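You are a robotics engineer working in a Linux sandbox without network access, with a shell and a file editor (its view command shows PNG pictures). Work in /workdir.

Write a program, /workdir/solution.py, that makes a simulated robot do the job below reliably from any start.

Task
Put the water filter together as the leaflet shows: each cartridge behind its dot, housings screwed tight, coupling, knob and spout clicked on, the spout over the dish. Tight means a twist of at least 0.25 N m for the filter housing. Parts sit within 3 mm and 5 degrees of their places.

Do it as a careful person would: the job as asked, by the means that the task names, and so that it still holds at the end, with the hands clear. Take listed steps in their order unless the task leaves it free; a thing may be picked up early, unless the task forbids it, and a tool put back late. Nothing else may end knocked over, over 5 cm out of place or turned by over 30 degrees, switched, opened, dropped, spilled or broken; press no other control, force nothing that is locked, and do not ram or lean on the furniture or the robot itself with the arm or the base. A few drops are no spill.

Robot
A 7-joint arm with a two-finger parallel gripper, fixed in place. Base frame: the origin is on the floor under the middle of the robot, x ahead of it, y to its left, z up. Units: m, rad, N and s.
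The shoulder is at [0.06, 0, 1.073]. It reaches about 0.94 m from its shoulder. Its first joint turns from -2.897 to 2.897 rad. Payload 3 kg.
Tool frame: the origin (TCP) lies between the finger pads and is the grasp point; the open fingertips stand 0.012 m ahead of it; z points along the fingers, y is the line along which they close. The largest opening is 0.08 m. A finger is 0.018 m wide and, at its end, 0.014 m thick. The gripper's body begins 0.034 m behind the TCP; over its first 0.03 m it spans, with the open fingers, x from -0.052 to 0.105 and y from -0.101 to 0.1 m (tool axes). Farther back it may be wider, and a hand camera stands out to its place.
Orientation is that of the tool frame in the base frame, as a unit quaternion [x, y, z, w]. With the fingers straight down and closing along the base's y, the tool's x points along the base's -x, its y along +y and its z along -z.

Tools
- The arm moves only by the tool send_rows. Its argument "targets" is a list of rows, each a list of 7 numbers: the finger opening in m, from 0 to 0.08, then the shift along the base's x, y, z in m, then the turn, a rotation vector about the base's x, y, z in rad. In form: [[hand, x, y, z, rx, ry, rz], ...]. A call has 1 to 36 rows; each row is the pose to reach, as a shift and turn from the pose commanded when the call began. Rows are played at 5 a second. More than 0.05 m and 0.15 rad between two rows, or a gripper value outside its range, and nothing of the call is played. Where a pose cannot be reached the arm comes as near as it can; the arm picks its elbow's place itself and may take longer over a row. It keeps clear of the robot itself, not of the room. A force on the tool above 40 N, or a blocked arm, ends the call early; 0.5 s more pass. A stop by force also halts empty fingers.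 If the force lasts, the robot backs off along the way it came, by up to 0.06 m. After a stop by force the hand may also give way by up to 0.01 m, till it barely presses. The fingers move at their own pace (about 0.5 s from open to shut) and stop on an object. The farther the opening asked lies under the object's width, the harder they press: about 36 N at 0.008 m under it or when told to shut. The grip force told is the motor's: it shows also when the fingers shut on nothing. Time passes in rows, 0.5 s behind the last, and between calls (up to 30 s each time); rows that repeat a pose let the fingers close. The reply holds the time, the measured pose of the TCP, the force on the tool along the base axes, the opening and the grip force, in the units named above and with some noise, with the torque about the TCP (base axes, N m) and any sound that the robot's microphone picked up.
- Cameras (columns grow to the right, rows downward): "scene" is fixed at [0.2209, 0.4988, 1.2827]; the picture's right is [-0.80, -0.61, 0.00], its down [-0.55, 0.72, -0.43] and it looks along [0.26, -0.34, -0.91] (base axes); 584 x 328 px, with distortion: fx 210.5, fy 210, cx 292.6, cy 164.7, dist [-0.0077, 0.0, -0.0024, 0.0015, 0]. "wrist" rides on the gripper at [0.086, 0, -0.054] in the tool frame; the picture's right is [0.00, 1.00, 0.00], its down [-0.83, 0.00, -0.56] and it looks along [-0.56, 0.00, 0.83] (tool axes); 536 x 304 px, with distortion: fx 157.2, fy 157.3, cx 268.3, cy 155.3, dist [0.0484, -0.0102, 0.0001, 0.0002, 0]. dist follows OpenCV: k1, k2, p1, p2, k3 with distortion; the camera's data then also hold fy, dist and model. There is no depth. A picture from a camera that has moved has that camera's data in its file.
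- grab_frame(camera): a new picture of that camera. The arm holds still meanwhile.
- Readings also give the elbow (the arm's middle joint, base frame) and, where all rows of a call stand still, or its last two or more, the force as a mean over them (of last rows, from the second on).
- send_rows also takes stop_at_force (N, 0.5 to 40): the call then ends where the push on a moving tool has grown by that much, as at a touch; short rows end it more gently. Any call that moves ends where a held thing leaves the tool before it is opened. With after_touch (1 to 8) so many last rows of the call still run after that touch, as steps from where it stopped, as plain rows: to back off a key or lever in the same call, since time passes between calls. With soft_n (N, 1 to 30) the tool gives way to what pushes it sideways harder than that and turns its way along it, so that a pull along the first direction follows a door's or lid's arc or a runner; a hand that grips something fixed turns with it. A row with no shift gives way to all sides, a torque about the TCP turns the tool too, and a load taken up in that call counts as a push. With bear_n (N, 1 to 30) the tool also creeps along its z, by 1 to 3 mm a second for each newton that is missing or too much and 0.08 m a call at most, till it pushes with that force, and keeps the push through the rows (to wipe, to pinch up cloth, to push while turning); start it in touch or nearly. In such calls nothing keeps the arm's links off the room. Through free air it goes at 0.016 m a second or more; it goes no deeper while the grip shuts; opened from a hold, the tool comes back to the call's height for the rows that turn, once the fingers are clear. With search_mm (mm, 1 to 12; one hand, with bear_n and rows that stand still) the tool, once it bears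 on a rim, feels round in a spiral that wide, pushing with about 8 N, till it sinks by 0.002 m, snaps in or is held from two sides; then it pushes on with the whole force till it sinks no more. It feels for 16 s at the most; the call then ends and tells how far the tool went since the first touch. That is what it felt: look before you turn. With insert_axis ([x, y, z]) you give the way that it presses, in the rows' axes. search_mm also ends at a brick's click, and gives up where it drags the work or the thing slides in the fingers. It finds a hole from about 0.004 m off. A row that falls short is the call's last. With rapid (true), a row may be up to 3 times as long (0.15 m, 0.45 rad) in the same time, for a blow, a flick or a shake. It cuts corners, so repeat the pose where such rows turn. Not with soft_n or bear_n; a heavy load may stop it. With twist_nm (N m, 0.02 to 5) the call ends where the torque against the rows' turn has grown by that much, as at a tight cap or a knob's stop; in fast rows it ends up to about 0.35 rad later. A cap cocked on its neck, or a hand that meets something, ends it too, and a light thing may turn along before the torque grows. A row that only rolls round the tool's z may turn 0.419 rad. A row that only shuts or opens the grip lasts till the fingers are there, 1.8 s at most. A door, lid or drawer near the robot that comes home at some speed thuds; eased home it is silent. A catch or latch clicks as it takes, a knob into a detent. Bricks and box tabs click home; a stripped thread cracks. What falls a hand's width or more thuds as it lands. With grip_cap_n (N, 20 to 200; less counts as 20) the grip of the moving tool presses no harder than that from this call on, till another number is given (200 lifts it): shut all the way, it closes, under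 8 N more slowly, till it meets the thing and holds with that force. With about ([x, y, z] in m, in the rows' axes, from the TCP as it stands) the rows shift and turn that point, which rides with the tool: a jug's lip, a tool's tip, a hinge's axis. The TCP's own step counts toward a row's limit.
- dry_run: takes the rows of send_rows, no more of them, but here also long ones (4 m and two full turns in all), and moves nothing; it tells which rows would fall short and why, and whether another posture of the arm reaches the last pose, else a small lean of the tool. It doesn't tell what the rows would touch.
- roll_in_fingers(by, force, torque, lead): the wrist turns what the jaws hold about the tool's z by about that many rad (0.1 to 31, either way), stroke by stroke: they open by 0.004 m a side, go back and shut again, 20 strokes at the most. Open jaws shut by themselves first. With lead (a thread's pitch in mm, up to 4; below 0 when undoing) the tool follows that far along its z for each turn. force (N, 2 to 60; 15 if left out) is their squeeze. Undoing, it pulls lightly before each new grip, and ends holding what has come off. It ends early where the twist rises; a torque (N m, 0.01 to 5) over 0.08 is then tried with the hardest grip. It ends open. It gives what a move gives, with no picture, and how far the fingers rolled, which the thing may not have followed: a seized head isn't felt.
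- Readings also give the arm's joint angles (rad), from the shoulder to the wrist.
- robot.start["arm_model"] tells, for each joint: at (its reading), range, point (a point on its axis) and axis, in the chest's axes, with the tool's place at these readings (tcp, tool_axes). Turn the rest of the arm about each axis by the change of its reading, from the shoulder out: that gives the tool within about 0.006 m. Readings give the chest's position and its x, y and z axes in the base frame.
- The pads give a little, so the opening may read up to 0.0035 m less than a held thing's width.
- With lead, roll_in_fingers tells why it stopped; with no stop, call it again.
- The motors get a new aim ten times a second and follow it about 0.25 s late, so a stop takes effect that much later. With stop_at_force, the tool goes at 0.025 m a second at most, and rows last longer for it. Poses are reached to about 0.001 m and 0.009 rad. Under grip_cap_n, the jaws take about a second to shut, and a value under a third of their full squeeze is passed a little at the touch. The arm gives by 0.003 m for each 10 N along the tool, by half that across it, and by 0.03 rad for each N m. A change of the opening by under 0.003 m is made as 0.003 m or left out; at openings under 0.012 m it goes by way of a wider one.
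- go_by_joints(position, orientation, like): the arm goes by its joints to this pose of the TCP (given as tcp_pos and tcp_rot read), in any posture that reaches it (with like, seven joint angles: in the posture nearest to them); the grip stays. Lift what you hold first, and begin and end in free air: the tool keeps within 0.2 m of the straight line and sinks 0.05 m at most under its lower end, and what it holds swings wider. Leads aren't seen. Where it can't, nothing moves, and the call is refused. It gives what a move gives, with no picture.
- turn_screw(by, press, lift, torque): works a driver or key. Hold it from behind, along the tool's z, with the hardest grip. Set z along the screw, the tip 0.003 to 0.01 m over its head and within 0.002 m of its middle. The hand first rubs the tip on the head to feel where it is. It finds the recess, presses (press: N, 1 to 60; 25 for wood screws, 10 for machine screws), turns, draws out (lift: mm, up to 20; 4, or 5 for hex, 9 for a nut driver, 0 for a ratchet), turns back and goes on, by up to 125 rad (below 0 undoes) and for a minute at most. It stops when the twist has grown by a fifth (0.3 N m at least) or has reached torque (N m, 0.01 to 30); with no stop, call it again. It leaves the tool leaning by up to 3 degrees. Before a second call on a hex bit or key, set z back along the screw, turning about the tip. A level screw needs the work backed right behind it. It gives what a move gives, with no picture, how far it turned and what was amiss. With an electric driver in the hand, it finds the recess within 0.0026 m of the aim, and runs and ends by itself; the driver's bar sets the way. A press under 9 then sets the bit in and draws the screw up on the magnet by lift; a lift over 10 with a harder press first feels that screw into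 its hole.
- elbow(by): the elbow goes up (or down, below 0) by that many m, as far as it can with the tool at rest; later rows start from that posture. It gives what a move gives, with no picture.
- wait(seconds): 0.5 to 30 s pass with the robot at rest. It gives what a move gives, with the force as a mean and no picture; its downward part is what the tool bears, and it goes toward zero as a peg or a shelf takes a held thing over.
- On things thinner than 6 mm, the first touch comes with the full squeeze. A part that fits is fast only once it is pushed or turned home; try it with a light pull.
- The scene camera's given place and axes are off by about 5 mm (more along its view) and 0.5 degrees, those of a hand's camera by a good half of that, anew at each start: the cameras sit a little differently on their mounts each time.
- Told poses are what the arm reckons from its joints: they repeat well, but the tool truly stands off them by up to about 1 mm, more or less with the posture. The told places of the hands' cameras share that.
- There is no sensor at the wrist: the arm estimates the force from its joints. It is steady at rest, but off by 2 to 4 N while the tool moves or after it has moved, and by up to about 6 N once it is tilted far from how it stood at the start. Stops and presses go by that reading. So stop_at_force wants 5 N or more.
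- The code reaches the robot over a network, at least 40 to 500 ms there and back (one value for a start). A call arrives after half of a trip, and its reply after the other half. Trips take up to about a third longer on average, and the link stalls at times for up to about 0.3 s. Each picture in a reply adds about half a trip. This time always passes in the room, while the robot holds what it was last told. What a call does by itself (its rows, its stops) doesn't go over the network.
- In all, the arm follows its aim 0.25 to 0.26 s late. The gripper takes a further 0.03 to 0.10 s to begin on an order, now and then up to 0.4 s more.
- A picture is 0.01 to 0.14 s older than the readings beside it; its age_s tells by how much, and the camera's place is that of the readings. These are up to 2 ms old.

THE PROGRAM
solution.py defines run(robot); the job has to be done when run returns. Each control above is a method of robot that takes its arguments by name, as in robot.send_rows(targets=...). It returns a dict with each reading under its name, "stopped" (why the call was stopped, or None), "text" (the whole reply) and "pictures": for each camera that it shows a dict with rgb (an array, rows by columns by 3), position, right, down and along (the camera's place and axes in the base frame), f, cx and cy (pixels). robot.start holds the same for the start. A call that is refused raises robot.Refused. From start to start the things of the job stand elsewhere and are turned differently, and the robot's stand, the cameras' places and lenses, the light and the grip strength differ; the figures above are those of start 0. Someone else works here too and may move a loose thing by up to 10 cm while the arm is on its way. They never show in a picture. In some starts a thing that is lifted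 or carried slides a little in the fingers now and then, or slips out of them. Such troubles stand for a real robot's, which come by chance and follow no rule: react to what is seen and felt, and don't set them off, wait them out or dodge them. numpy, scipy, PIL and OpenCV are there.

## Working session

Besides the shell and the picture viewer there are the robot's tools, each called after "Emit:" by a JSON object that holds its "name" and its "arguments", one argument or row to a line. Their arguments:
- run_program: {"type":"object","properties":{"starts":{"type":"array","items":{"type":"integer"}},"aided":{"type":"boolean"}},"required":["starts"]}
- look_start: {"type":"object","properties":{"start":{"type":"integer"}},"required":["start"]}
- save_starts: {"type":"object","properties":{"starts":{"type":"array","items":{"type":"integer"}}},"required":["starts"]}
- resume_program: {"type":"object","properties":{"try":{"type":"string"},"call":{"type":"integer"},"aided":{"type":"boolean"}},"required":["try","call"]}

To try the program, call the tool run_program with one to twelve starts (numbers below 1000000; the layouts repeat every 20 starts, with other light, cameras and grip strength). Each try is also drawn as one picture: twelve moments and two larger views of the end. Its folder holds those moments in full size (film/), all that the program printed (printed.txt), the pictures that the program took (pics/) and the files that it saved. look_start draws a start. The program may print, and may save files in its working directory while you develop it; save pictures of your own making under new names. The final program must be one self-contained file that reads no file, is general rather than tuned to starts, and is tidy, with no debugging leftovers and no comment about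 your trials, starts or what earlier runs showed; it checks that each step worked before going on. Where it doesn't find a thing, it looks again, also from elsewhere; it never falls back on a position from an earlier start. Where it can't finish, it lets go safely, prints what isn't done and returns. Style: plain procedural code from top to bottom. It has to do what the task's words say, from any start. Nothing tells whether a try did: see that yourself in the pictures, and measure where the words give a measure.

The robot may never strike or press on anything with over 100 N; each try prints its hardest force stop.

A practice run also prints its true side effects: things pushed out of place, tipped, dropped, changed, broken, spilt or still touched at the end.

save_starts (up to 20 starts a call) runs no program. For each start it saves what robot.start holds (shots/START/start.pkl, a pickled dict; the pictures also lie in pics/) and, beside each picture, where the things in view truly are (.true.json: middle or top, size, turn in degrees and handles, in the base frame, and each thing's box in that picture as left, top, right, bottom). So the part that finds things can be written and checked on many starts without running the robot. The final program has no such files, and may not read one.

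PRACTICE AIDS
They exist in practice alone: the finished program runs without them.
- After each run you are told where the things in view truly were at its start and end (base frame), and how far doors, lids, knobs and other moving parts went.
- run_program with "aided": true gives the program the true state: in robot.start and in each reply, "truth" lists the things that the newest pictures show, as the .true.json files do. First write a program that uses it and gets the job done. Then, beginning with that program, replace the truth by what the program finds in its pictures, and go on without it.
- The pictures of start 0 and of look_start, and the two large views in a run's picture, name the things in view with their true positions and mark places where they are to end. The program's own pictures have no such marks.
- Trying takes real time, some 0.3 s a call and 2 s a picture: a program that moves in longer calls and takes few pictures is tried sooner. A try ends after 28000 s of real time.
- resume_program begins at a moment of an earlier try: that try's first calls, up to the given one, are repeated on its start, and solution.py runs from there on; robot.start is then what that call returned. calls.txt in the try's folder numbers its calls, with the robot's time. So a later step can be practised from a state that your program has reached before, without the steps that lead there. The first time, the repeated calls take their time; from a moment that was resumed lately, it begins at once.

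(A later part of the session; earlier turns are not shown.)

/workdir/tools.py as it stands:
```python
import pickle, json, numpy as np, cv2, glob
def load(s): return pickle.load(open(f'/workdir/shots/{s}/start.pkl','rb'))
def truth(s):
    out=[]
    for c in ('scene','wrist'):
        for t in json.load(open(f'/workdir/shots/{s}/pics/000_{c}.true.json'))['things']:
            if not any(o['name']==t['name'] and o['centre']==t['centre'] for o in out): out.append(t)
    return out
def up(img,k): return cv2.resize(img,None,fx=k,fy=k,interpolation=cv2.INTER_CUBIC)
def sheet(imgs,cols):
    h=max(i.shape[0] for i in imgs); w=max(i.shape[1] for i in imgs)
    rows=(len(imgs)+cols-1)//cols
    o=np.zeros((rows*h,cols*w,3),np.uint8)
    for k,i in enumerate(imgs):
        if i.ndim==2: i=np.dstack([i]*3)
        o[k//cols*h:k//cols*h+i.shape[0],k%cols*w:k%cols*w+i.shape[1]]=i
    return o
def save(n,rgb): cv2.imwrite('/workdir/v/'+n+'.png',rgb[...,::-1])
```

View /workdir/v/a.png

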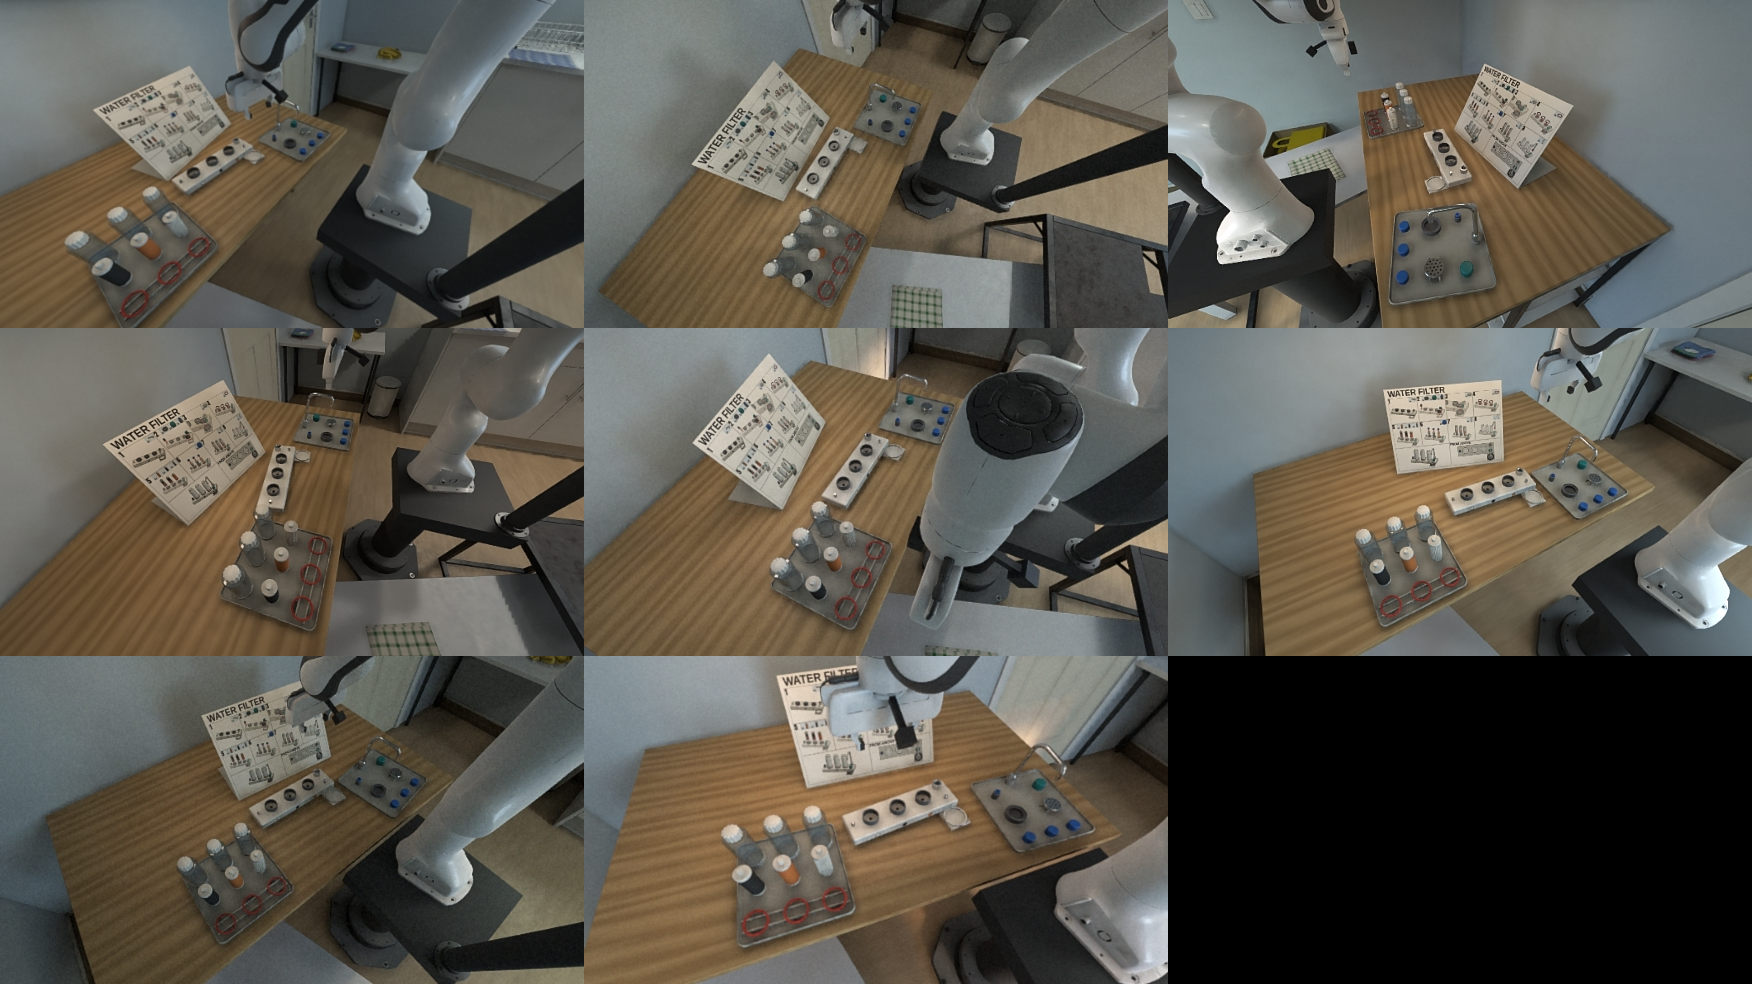

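View /workdir/v/b.png

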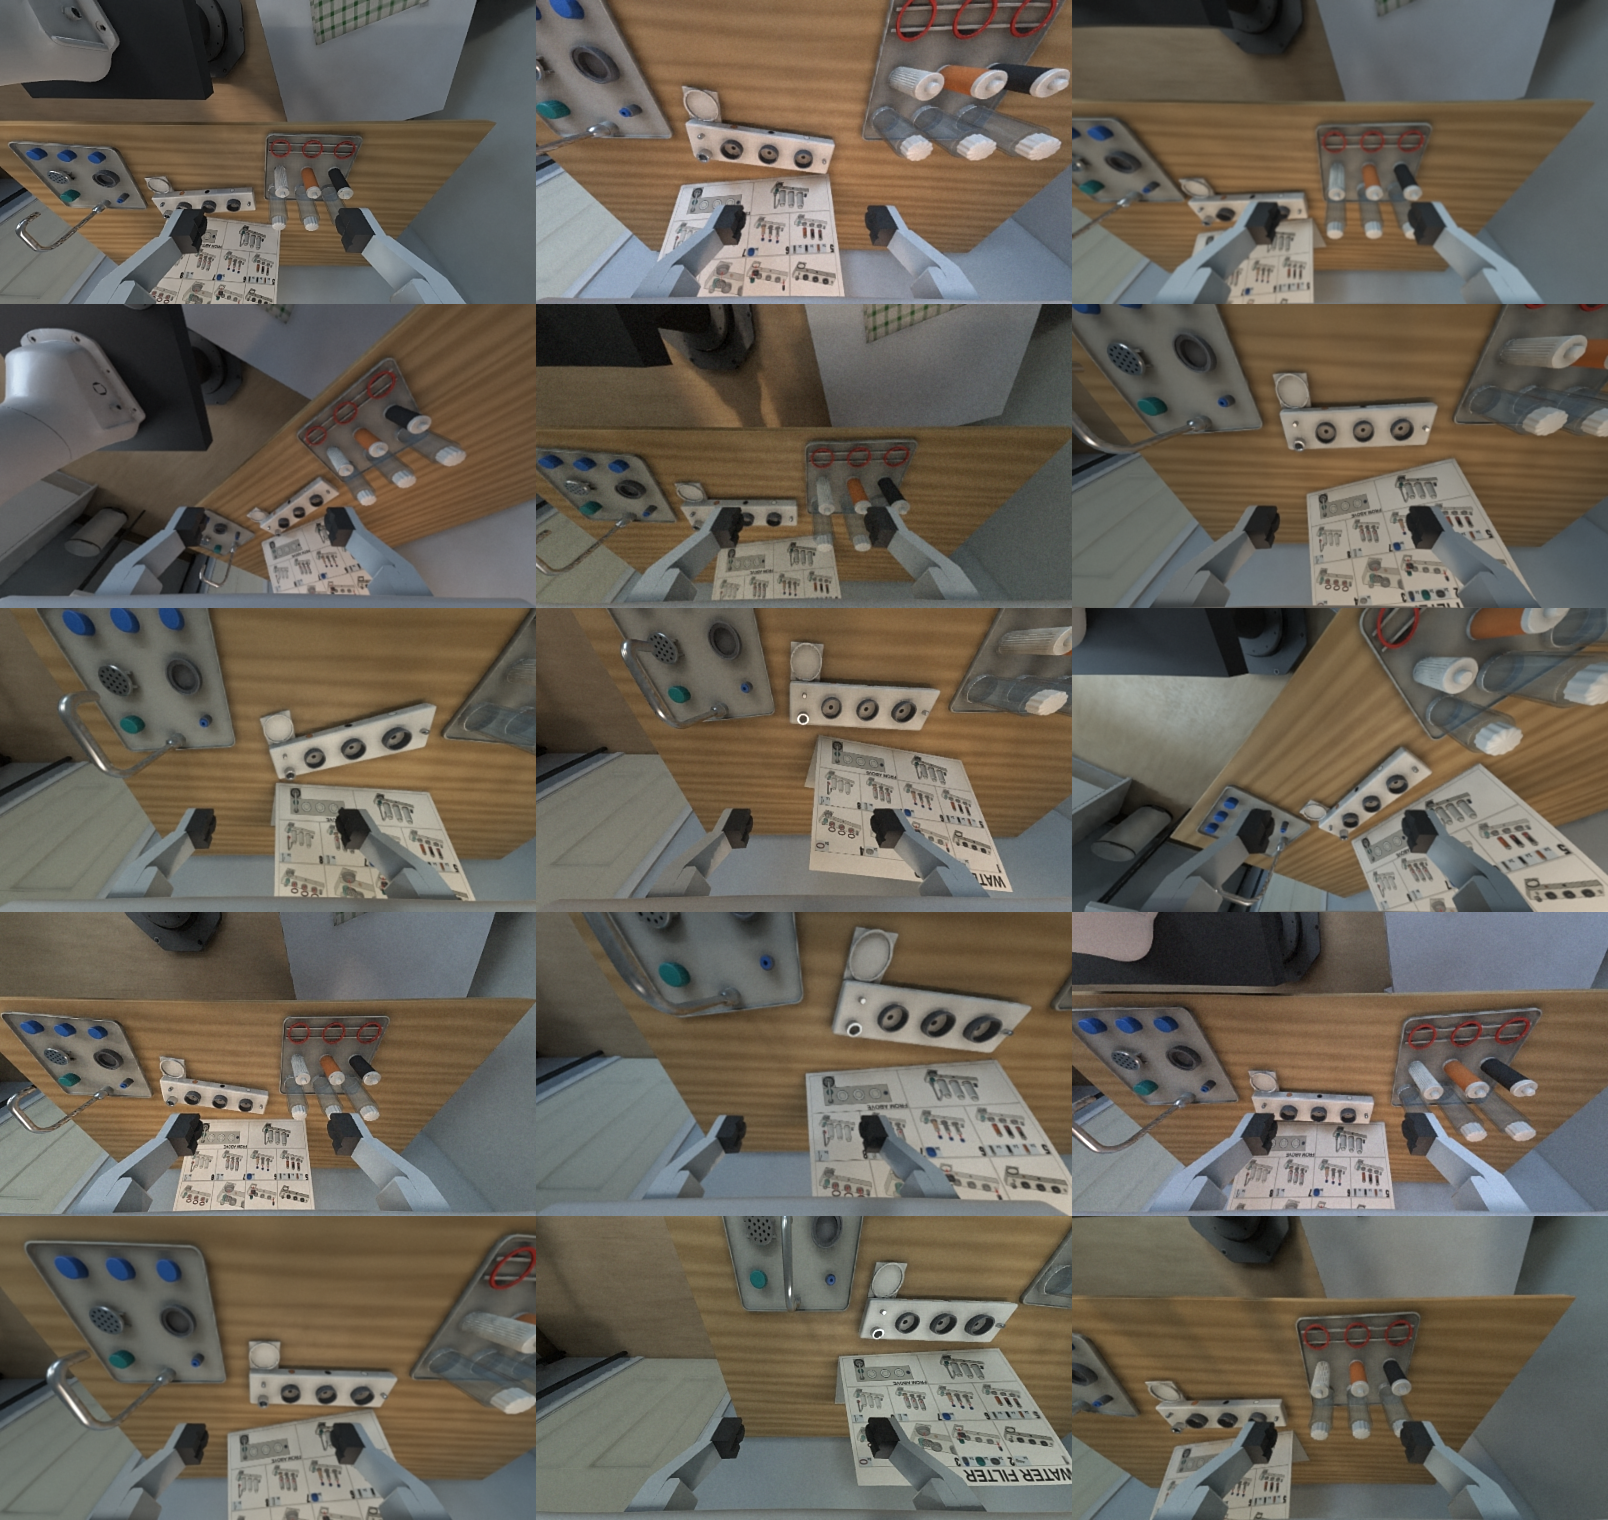

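```bash
cd /workdir; cat >> tools.py <<'EOF'
def K(p): return np.array([[p['f'],0,p['cx']],[0,p.get('fy',p['f']),p['cy']],[0,0,1.]])
def Rc(p): return np.array([p['right'],p['down'],p['along']],float)
def ray(p,uv):
    n=cv2.undistortPoints(np.array(uv,float).reshape(-1,1,2),K(p),np.array(p['dist'],float)).reshape(-1,2)
    return np.c_[n,np.ones(len(n))]@Rc(p)
def hit(p,uv,z):
    d=ray(p,uv); o=np.array(p['position'])
    return o+d*((z-o[2])/d[:,2])[:,None]
def proj(p,X):
    c=(np.asarray(X,float).reshape(-1,3)-p['position'])@Rc(p).T
    x=c[:,0]/c[:,2]; y=c[:,1]/c[:,2]; r=x*x+y*y; k1,k2,p1,p2,k3=p['dist']
    g=1+r*(k1+r*(k2+r*k3))
    return np.c_[(x*g+2*p1*x*y+p2*(r+2*x*x))*p['f']+p['cx'],(y*g+p1*(r+2*y*y)+2*p2*x*y)*p.get('fy',p['f'])+p['cy']]
def tri(obs):
    A=np.zeros((3,3)); b=np.zeros(3)
    for p,uv in obs:
        d=ray(p,[uv])[0]; d/=np.linalg.norm(d); M=np.eye(3)-np.outer(d,d); A+=M; b+=M@p['position']
    return np.linalg.solve(A,b)
def rect(p,o,ex,ey,w,h):
    u,v=np.meshgrid(np.arange(w),np.arange(h))
    X=np.array(o)+u[...,None]*np.array(ex)+v[...,None]*np.array(ey)
    m=proj(p,X.reshape(-1,3)).reshape(h,w,2).astype(np.float32)
    return cv2.remap(p['rgb'],m[...,0],m[...,1],cv2.INTER_CUBIC)
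EOF
python3 -c "
from tools import *
p=load(0)['pictures']['scene']
b=hit(p,[[201,136.5],[302,76.5]],0.72); print(b,np.linalg.norm(b[0]-b[1]))
e=(b[1]-b[0]); e/=np.linalg.norm(e)
d=ray(p,[[123.5,31.5]])[0]
t=(b[0]-p['position'])@e/(d@e); print(p['position']+t*d)
# spout
w=load(0)['pictures']['wrist']
print(tri([(p,(363,14.5)),(w,(40,246))]))
print(hit(p,[[345,57]],0.724))
"
```

```text
[[ 0.67089591  0.3857498   0.72      ]
 [ 0.57082235 -0.0174816   0.72      ]] 0.4154639320498794
[-0.10272989  0.57774747  1.44675515]
[ 0.47616701 -0.20459992  0.88237396]
[[ 0.49756245 -0.19756786  0.724     ]]
```

```bash
cd /workdir; cat > lib0.py <<'EOF'
import numpy as np, pickle, math
from scipy.spatial.transform import Rotation as Rot
S={}
def down(yaw,lean=0.0):
    return Rot.from_euler('z',yaw)*Rot.from_euler('y',-lean)*Rot.from_quat([0,1,0,0])
def begin(robot):
    S['r']=robot; S['last']=robot.start; S['p']=np.array(robot.start['tcp_pos']); S['R']=Rot.from_quat(robot.start['tcp_rot']); S['w']=0.08; S['n']=0
def brief(r):
    print('  t',r['clock'],'p',r['tcp_pos'],'F',r['wrist_force'],'T',r['torque'],'w',r['width'],r['gripper_force'],'stop',r['stopped'],'q',r.get('joint angles'))
def goto(p=None,R=None,w=None,step=0.04,turn=0.14,hold=0,verbose=False,**kw):
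    p=S['p'] if p is None else np.array(p,float); R=S['R'] if R is None else R
    if w is not None: S['w']=w
    while True:
        d=p-S['p']; rv=(R*S['R'].inv()).as_rotvec()
        n=max(1,int(math.ceil(max(np.linalg.norm(d)/step,np.linalg.norm(rv)/turn))))
        m=min(n,36-hold)
        rows=[[S['w']]+list(d*k/n)+list(rv*k/n) for k in range(1,m+1)]
        if m==n: rows+=[rows[-1]]*hold
        r=S['r'].send_rows(targets=[[float(x) for x in row] for row in rows],**kw); S['last']=r
        if verbose: print(r['text'])
        else: brief(r)
        if r['stopped'] or 'bear_n' in kw or 'soft_n' in kw:
            S['p']=np.array(r['tcp_pos']); S['R']=Rot.from_quat(r['tcp_rot']); return r
        S['p']=S['p']+d*m/n; S['R']=Rot.from_rotvec(rv*m/n)*S['R']
        if m==n: return r
def snap(name=None,cam='wrist'):
    r=S['r'].grab_frame(camera=cam); p=r['pictures'][cam]
    p=dict(p); p['tcp_pos']=S['last']['tcp_pos']; p['tcp_rot']=S['last']['tcp_rot']; p['truth']=r.get('truth'); p['width']=S['last']['width']
    pickle.dump(p,open('s%03d_%s.pkl'%(S['n'],name or ''),'wb')); S['n']+=1
    return p
CAM=np.array([0.086,0,-0.054]); ALONG=np.array([-0.56,0,0.83])
def view(target,dist,yaw,lean=0.0):
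    R=down(yaw,lean)
    return goto(np.array(target)-R.apply(CAM+ALONG*dist),R,hold=1)
EOF
cat > body.py <<'EOF'
def run(robot):
    begin(robot)
    r=goto([0.35,0.17,1.0],down(0),verbose=True)
    print(r.keys(), r['pictures'].keys())
    r=robot.grab_frame(camera='wrist'); print(r.keys(), r['text'])
    c=np.array([0.62,0.184,0.72]); e=np.array([-0.24,-0.97,0]); n=np.array([0.97,-0.24,0]); yaw=math.atan2(n[1],n[0])
    u=n*math.sin(0.3)+np.array([0,0,1])*math.cos(0.3)
    for a,h,d in ((0,0.17,0.25),(-0.1,0.17,0.24),(0.1,0.17,0.24)):
        view(c+e*a+u*h,d,yaw,0.45); snap('leaf')
    goto([0.45,0.15,0.95],down(0))
    snap('base')
    goto([0.46,0.15,0.85],down(0),hold=1); snap('base')
    goto([0.44,0.05,0.82],down(0),hold=1); snap('base')
    goto([0.44,0.22,0.82],down(0),hold=1); snap('base')
    goto([0.40,0.22,0.95],down(0))
    goto([0.36,0.46,0.95],down(0),hold=1); snap('big')
    goto([0.42,0.46,0.90],down(0),hold=1); snap('big')
    goto([0.40,0.3,1.05],down(0))
    goto([0.40,-0.17,1.05],down(0),hold=1); snap('small')
    goto([0.30,-0.17,1.02],down(0),hold=1); snap('small')
    snap('scene','scene')
EOF
cat lib0.py body.py > solution.py
```

```text
(no output)
```

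Emit:
{"name": "run_program", "arguments": {
  "starts": [0],
  "aided": true
}}

```text
start 0: the program ran to its end; ended at 37 s after 27 calls; force stops 0; side effects: none; picture: runs/003_start0/film.png
truly, at the start (base frame, m): water filter base middle [0.464, 0.142, 0.744], turned -86.0 degrees; housing seal middle [0.297, 0.552, 0.734], turned -2.0 degrees; sediment cartridge middle [0.371, 0.384, 0.775], turned -2.0 degrees; cartridge cap middle [0.318, -0.104, 0.733], turned -5.0 degrees; housing seal middle [0.294, 0.467, 0.734], turned -2.0 degrees; carbon cartridge middle [0.376, 0.544, 0.775], turned -2.0 degrees; cartridge cap middle [0.312, -0.174, 0.733], turned -5.0 degrees; housing seal middle [0.291, 0.382, 0.734], turned -2.0 degrees; ceramic cartridge middle [0.374, 0.464, 0.775], turned -2.0 degrees; cartridge cap middle [0.306, -0.243, 0.733], turned -5.0 degrees; drip dish middle [0.392, -0.12, 0.733], turned -5.0 degrees; drip grille middle [0.382, -0.24, 0.736], turned -5.0 degrees; filter housing middle [0.457, 0.546, 0.79], turned -2.0 degrees; filter housing middle [0.453, 0.461, 0.79], turned -2.0 degrees; filter housing middle [0.45, 0.376, 0.79], turned -2.0 degrees; inlet coupling middle [0.471, -0.112, 0.738], turned -5.0 degrees
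truly, at the end (base frame, m): water filter base middle [0.464, 0.142, 0.744], turned -86.0 degrees; housing seal middle [0.297, 0.552, 0.734], turned -2.0 degrees; sediment cartridge middle [0.371, 0.384, 0.775], turned -2.0 degrees; cartridge cap middle [0.318, -0.104, 0.733], turned -5.0 degrees; housing seal middle [0.294, 0.467, 0.734], turned -2.0 degrees; carbon cartridge middle [0.376, 0.544, 0.775], turned -2.0 degrees; cartridge cap middle [0.312, -0.174, 0.733], turned -5.0 degrees; housing seal middle [0.291, 0.382, 0.734], turned -2.0 degrees; ceramic cartridge middle [0.374, 0.464, 0.775], turned -2.0 degrees; cartridge cap middle [0.306, -0.243, 0.733], turned -5.0 degrees; drip dish middle [0.392, -0.12, 0.733], turned -5.0 degrees; drip grille middle [0.382, -0.24, 0.736], turned -5.0 degrees; filter housing middle [0.457, 0.546, 0.79], turned -2.0 degrees; filter housing middle [0.453, 0.461, 0.79], turned -2.0 degrees; filter housing middle [0.45, 0.376, 0.79], turned -2.0 degrees; inlet coupling middle [0.471, -0.112, 0.738], turned -5.0 degrees
 1.3731]
joints allow a turn about the tool's z of: [1.92, -5.061]
chest position: [0.0001, 0.0, 1.073]
chest axes: [[1.0, -0.0001, -0.0001], [0.0001, 1.0, 0.0001], [0.0001, -0.0001, 1.0]]
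dict_keys(['stopped', 'text', 'clock', 'tcp_pos', 'tcp_rot', 'wrist_force', 'torque', 'width', 'gripper_force', 'joint angles', 'elbow', "joints allow a turn about the tool's z of", 'chest position', 'chest axes', 'truth', 'pictures']) dict_keys([])
dict_keys(['stopped', 'text', 'taken', 'truth', 'pictures']) taken
  t 5.2 p [0.5567, 0.1999, 0.9964] F [-1.2, 0.0, -3.8] T [-0.05, -0.31, -0.13] w 0.08 0.1 stop None q [0.737, -0.049, -0.34, 2.436, -0.654, 0.464, 1.185]
  t 7.6 p [0.5888, 0.2946, 0.9916] F [-2.1, -0.4, -4.2] T [0.03, -0.35, -0.11] w 0.08 0.1 stop None q [0.791, 0.159, -0.253, 2.185, -0.55, 0.543, 1.229]
  t 10.3 p [0.5409, 0.1006, 0.9917] F [-2.2, 1.2, -4.9] T [-0.18, -0.43, -0.17] w 0.08 0.1 stop None q [0.672, -0.183, -0.494, 2.597, -0.757, 0.38, 1.075]
  t 12.6 p [0.4489, 0.1501, 0.9499] F [-1.6, 1.1, -2.6] T [-0.08, -0.27, -0.12] w 0.08 0.1 stop None q [0.92, -0.229, -0.569, 2.639, -0.187, 0.703, 0.504]
  t 14.8 p [0.4602, 0.15, 0.8495] F [-2.9, 2.7, -3.1] T [-0.24, -0.29, -0.04] w 0.08 0.0 stop None q [0.944, 0.124, -0.555, 2.637, 0.161, 0.405, 0.244]
  t 17.2 p [0.4396, 0.0498, 0.8202] F [-1.2, 1.5, -1.8] T [-0.16, -0.2, -0.1] w 0.08 0.0 stop None q [0.829, 0.147, -0.623, 2.763, 0.314, 0.274, -0.093]
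  t 19.9 p [0.4395, 0.2204, 0.8193] F [-1.6, 1.5, -1.9] T [-0.13, -0.21, 0.03] w 0.08 0.0 stop None q [1.044, 0.251, -0.457, 2.583, 0.321, 0.351, 0.297]
  t 22.2 p [0.3997, 0.22, 0.9498] F [0.7, 2.0, -1.7] T [-0.1, 0.11, 0.03] w 0.08 0.0 stop None q [1.134, -0.272, -0.583, 2.674, -0.234, 0.709, 0.749]
  t 24.7 p [0.3595, 0.4599, 0.9499] F [-2.4, 0.9, -1.9] T [-0.13, -0.23, -0.01] w 0.08 0.1 stop None q [1.318, 0.171, -0.328, 2.197, 0.079, 0.787, 0.939]
  t 26.8 p [0.42, 0.4597, 0.8993] F [-0.9, 0.8, -2.9] T [-0.03, -0.13, -0.01] w 0.08 0.0 stop None q [1.274, 0.365, -0.375, 2.086, 0.199, 0.728, 0.771]
  t 29.5 p [0.3995, 0.3002, 1.0491] F [-2.0, 2.0, -1.2] T [-0.15, -0.36, -0.04] w 0.08 0.0 stop None q [1.237, -0.291, -0.492, 2.41, -0.162, 0.995, 0.852]
  t 33.0 p [0.3998, -0.1702, 1.0495] F [-2.9, 2.3, -1.7] T [-0.14, -0.4, -0.12] w 0.08 0.0 stop None q [0.611, -0.883, -0.956, 2.571, -0.724, 1.274, 0.134]
  t 35.3 p [0.2998, -0.1698, 1.02] F [-1.9, 0.9, -2.5] T [-0.07, -0.28, 0.09] w 0.08 0.1 stop None q [0.3, -1.166, -0.873, 2.836, -0.806, 1.372, 0.066]
```

```bash
cd /workdir; ls -R runs/003_start0; head -30 runs/003_start0/printed.txt; cat runs/003_start0/calls.txt | head; python3 -c "
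from tools import *
P=[pickle.load(open(f,'rb')) for f in sorted(glob.glob('runs/003_start0/**/s0*.pkl',recursive=True))]
save('a',sheet([up(p['rgb'][::-1,::-1],1.7) for p in P],3))
"
```

```text
runs/003_start0:
calls.txt
film
film.png
pics
printed.txt
s000_leaf.pkl
s001_leaf.pkl
s002_leaf.pkl
s003_base.pkl
s004_base.pkl
s005_base.pkl
s006_base.pkl
s007_big.pkl
s008_big.pkl
s009_small.pkl
s010_small.pkl
s011_scene.pkl
solution.py

runs/003_start0/film:
00_0s.png
01_5s.png
02_5s.png
03_10s.png
04_17s.png
05_22s.png
06_22s.png
07_27s.png
08_33s.png
09_36s.png
10_36s.png
11_37s.png

runs/003_start0/pics:
000_scene.json
000_scene.png
000_wrist.json
000_wrist.png
002_wrist.json
002_wrist.png
005_wrist.json
005_wrist.png
007_wrist.json
007_wrist.png
010_wrist.json
010_wrist.png
012_wrist.json
012_wrist.png
014_wrist.json
014_wrist.png
017_wrist.json
017_wrist.png
019_wrist.json
019_wrist.png
023_wrist.json
023_wrist.png
025_wrist.json
025_wrist.png
030_wrist.json
030_wrist.png
032_wrist.json
032_wrist.png
033_scene.json
033_scene.png
clock: 2.3
tcp_pos: [0.3496, 0.1699, 1.0]
tcp_rot: [0.0, 1.0, 0.001, 0.0]
wrist_force: [-2.4, 0.6, -2.6]
torque: [-0.11, -0.3, -0.01]
width: 0.08
gripper_force: 0.2
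joint angles: [0.93, -0.625, -0.424, 2.815, -0.304, 0.929, 0.764]
elbow: [0.013, -0.1201, 1.3731]
joints allow a turn about the tool's z of: [1.92, -5.061]
chest position: [0.0001, 0.0, 1.073]
chest axes: [[1.0, -0.0001, -0.0001], [0.0001, 1.0, 0.0001], [0.0001, -0.0001, 1.0]]
dict_keys(['stopped', 'text', 'clock', 'tcp_pos', 'tcp_rot', 'wrist_force', 'torque', 'width', 'gripper_force', 'joint angles', 'elbow', "joints allow a turn about the tool's z of", 'chest position', 'chest axes', 'truth', 'pictures']) dict_keys([])
dict_keys(['stopped', 'text', 'taken', 'truth', 'pictures']) taken
  t 5.2 p [0.5567, 0.1999, 0.9964] F [-1.2, 0.0, -3.8] T [-0.05, -0.31, -0.13] w 0.08 0.1 stop None q [0.737, -0.049, -0.34, 2.436, -0.654, 0.464, 1.185]
  t 7.6 p [0.5888, 0.2946, 0.9916] F [-2.1, -0.4, -4.2] T [0.03, -0.35, -0.11] w 0.08 0.1 stop None q [0.791, 0.159, -0.253, 2.185, -0.55, 0.543, 1.229]
  t 10.3 p [0.5409, 0.1006, 0.9917] F [-2.2, 1.2, -4.9] T [-0.18, -0.43, -0.17] w 0.08 0.1 stop None q [0.672, -0.183, -0.494, 2.597, -0.757, 0.38, 1.075]
  t 12.6 p [0.4489, 0.1501, 0.9499] F [-1.6, 1.1, -2.6] T [-0.08, -0.27, -0.12] w 0.08 0.1 stop None q [0.92, -0.229, -0.569, 2.639, -0.187, 0.703, 0.504]
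  t 14.8 p [0.4602, 0.15, 0.8495] F [-2.9, 2.7, -3.1] T [-0.24, -0.29, -0.04] w 0.08 0.0 stop None q [0.944, 0.124, -0.555, 2.637, 0.161, 0.405, 0.244]
  t 17.2 p [0.4396, 0.0498, 0.8202] F [-1.2, 1.5, -1.8] T [-0.16, -0.2, -0.1] w 0.08 0.0 stop None q [0.829, 0.147, -0.623, 2.763, 0.314, 0.274, -0.093]
  t 19.9 p [0.4395, 0.2204, 0.8193] F [-1.6, 1.5, -1.9] T [-0.13, -0.21, 0.03] w 0.08 0.0 stop None q [1.044, 0.251, -0.457, 2.583, 0.321, 0.351, 0.297]
  t 22.2 p [0.3997, 0.22, 0.9498] F [0.7, 2.0, -1.7] T [-0.1, 0.11, 0.03] w 0.08 0.0 stop None q [1.134, -0.272, -0.583, 2.674, -0.234, 0.709, 0.749]
  t 24.7 p [0.3595, 0.4599, 0.9499] F [-2.4, 0.9, -1.9] T [-0.13, -0.23, -0.01] w 0.08 0.1 stop None q [1.318, 0.171, -0.328, 2.197, 0.079, 0.787, 0.939]
  t 26.8 p [0.42, 0.4597, 0.8993] F [-0.9, 0.8, -2.9] T [-0.03, -0.13, -0.01] w 0.08 0.0 stop None q [1.274, 0.365, -0.375, 2.086, 0.199, 0.728, 0.771]
  t 29.5 p [0.3995, 0.3002, 1.0491] F [-2.0, 2.0, -1.2] T [-0.15, -0.36, -0.04] w 0.08 0.0 stop None q [1.237, -0.291, -0.492, 2.41, -0.162, 0.995, 0.852]
  t 33.0 p [0.3998, -0.1702, 1.0495] F [-2.9, 2.3, -1.7] T [-0.14, -0.4, -0.12] w 0.08 0.0 stop None q [0.611, -0.883, -0.956, 2.571, -0.724, 1.274, 0.134]
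  t 35.3 p [0.2998, -0.1698, 1.02] F [-1.9, 0.9, -2.5] T [-0.07, -0.28, 0.09] w 0.08 0.1 stop None q [0.3, -1.166, -0.873, 2.836, -0.806, 1.372, 0.066]
1 2.3 s send_rows
2 2.7 s grab_frame
3 5.2 s send_rows
4 5.5 s grab_frame
5 7.6 s send_rows
6 8.0 s grab_frame
7 10.3 s send_rows
8 10.7 s grab_frame
9 12.6 s send_rows
10 12.9 s grab_frame
```

View /workdir/v/a.png

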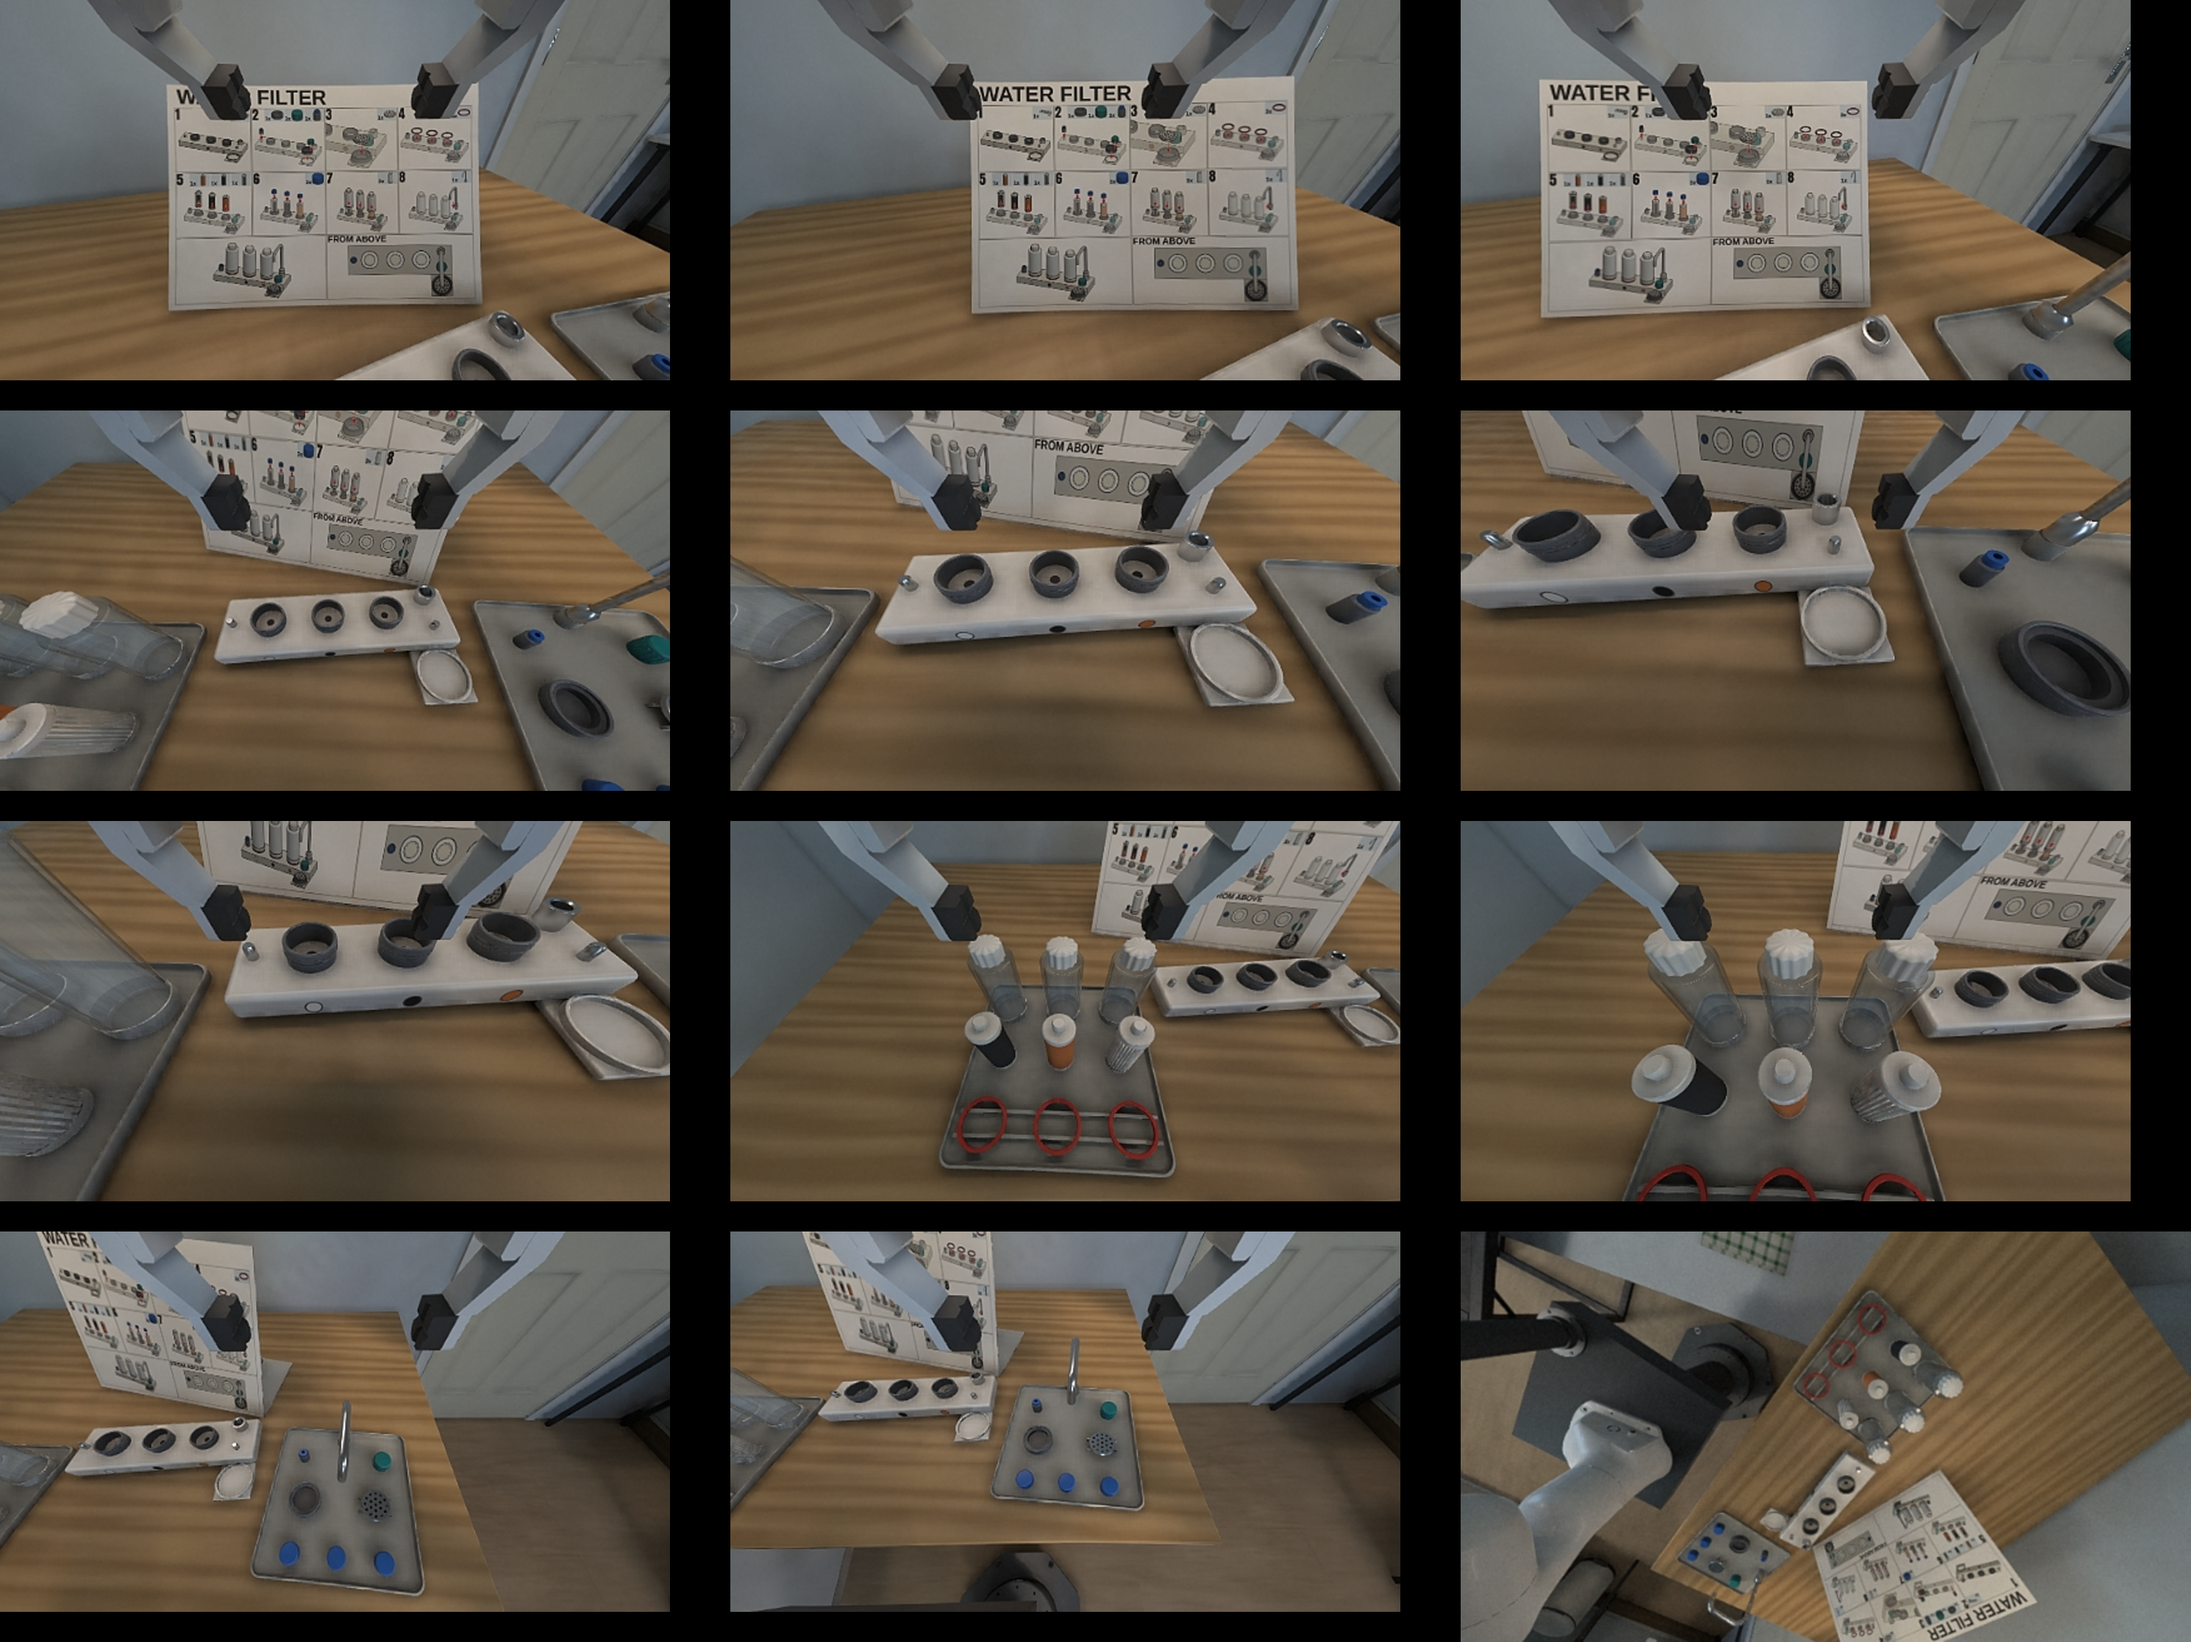

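View /workdir/runs/003_start0/film.png

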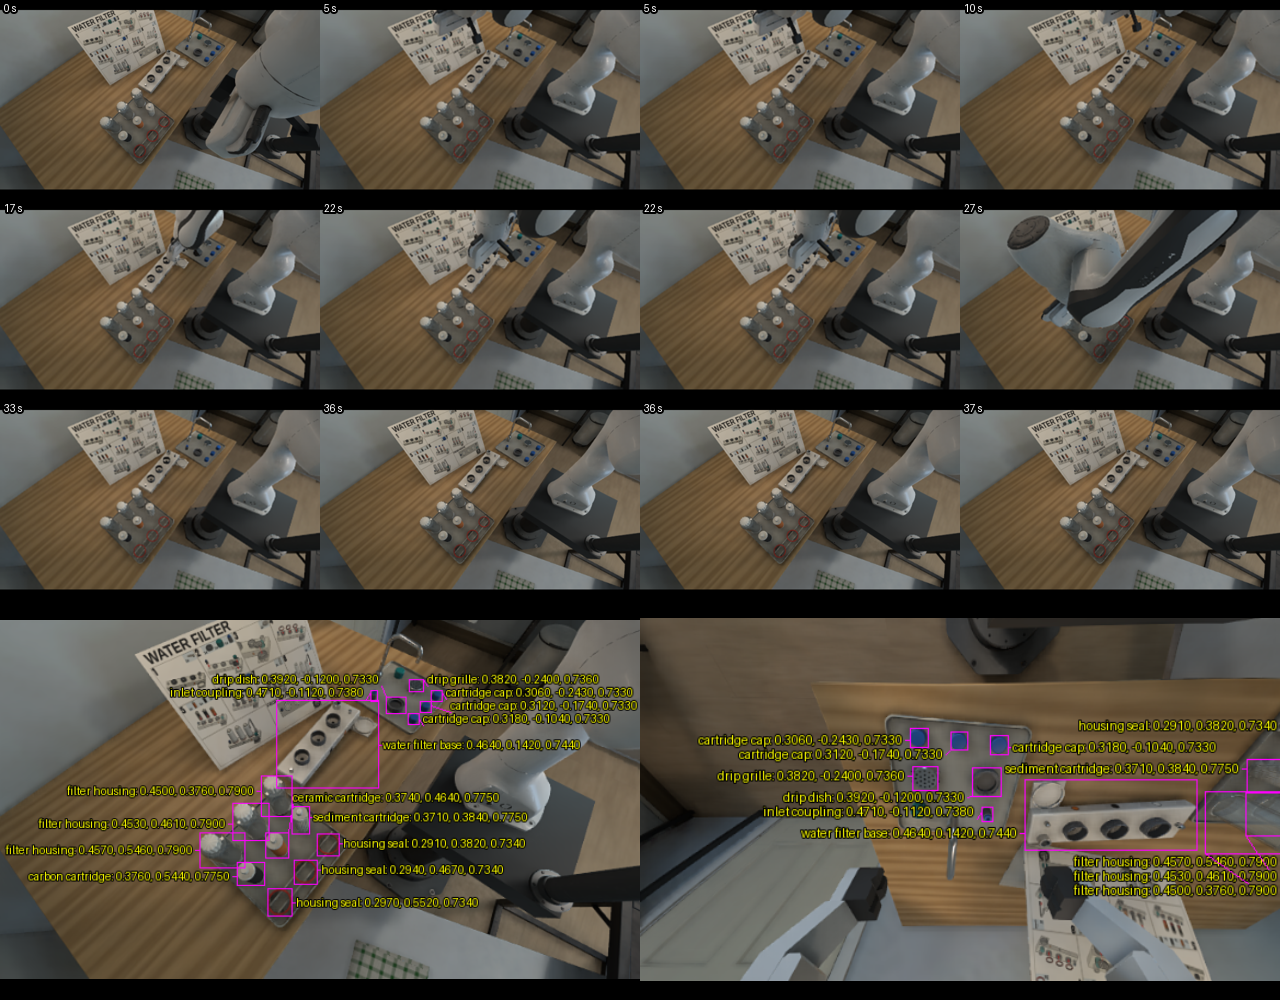

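```bash
cd /workdir; python3 -c "
from tools import *
P=[pickle.load(open(f,'rb')) for f in sorted(glob.glob('runs/003_start0/s0*.pkl'))]
k=2979/2212/1.7
def uv(i,x,y): 
    x=x-(i%3)*2212/3; y=y-(i//3)*1657/4
    return (535-(x*k),303-(y*k))
for n,o in dict(tl=[(0,168,85),(2,1554,81)],tr=[(0,481,84),(1,1305,77)],bl=[(0,170,313),(2,1556,320)],br=[(0,487,307),(1,1311,313),(2,1889,310)]).items():
    print(n,tri([(P[i],uv(i,x,y)) for i,x,y in o]))
print([t['name'] for t in P[10]['truth']])
"
cat > body.py <<'EOF'
def run(robot):
    begin(robot)
    r=goto([0.35,0.17,1.0],down(0))
    c=np.array([0.617,0.184,0.72]); e=np.array([-0.24,-0.97,0]); n=np.array([0.97,-0.24,0]); yaw=math.atan2(n[1],n[0])
    u=n*math.sin(0.42)+np.array([0,0,1])*math.cos(0.42)
    for a,h in ((-0.1,0.23),(0.1,0.23),(0.1,0.14),(-0.1,0.14)):
        view(c+e*a+u*h,0.135,yaw,0.55); snap('leaf')
    view(c+e*-0.1+u*0.1,0.17,yaw,0.5); snap('leaf')
    view(c+e*0.1+u*0.1,0.17,yaw,0.5); snap('leaf')
EOF
cat lib0.py body.py > solution.py
```

```text
tl [0.8063575  0.36915764 0.98575994]
tr [ 0.70870941 -0.03635702  0.98794681]
bl [0.66001164 0.40365093 0.72405484]
br [ 0.56238713 -0.00839419  0.72853637]
['water filter base', 'housing seal', 'sediment cartridge', 'cartridge cap', 'housing seal', 'carbon cartridge', 'cartridge cap', 'housing seal', 'ceramic cartridge', 'cartridge cap', 'drip dish', 'drip grille', 'filter housing', 'filter housing', 'filter housing', 'inlet coupling']
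```

```bash
cd /workdir; cat > body.py <<'EOF'
def run(robot):
    begin(robot)
    r=goto([0.35,0.17,1.0],down(0))
    c=np.array([0.611,0.197,0.725]); e=np.array([-0.23,-0.973,0]); n=np.array([0.973,-0.23,0]); yaw=math.atan2(n[1],n[0])
    u=n*math.sin(0.52)+np.array([0,0,1])*math.cos(0.52)
    for a,h in ((-0.1,0.24),(0.1,0.24),(0.1,0.15),(-0.1,0.15)):
        view(c+e*a+u*h,0.125,yaw,0.45); snap('leaf')
    view(c+e*-0.1+u*0.09,0.14,yaw,0.45); snap('leaf')
    view(c+e*0.1+u*0.09,0.14,yaw,0.45); snap('leaf')
    goto([0.45,0.15,0.95],down(0))
    # base views
    for tgt in ([0.51,0.02,0.755],[0.49,0.14,0.755],[0.48,0.25,0.755]):
        view(tgt,0.13,0,0); snap('base')
    goto([0.45,0.15,0.90],down(0))
    for tgt in ([0.49,0.04,0.755],[0.48,0.2,0.755]):
        view(tgt,0.135,0,-0.5); snap('basetop')
    goto([0.40,0.10,0.90],down(0))
    view([0.46,0.05,0.765],0.17,0,0.45); snap('baseside')
    view([0.46,0.19,0.765],0.17,0,0.45); snap('baseside')
    goto([0.35,0.10,0.90],down(0))
    goto([0.31,-0.1,0.86],down(0)); 
    view([0.36,-0.12,0.735],0.13,0,0); snap('small')
    view([0.35,-0.23,0.735],0.13,0,0); snap('small')
    goto([0.31,-0.15,0.86],down(0)); snap('small')
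    goto([0.31,-0.15,1.05],down(0));
    goto([0.42,0.02,1.05],down(-1.57)); snap('small')
    goto([0.42,0.0,0.95],down(-1.57,0.4)); snap('small')
    goto([0.44,-0.03,0.85],down(-1.57,0.4)); snap('small')
    goto([0.44,-0.07,0.80],down(-1.57,0.3)); snap('small')
    goto([0.40,0.02,0.95],down(-1.57,0.0)); 
    goto([0.35,0.3,0.95],down(0))
    goto([0.30,0.467,0.95],down(0))
    goto([0.30,0.467,0.85],down(0)); snap('big')
    goto([0.29,0.467,0.78],down(0)); snap('big')
    goto([0.29,0.467,0.92],down(0))
    goto([0.45,0.461,0.88],down(0)); snap('big')
    goto([0.45,0.461,0.95],down(0))
    goto([0.44,0.25,0.95],down(1.57))
    goto([0.44,0.28,0.86],down(1.57,0.4)); snap('big')
EOF
cat lib0.py body.py > solution.py
```

```text
(no output)
```

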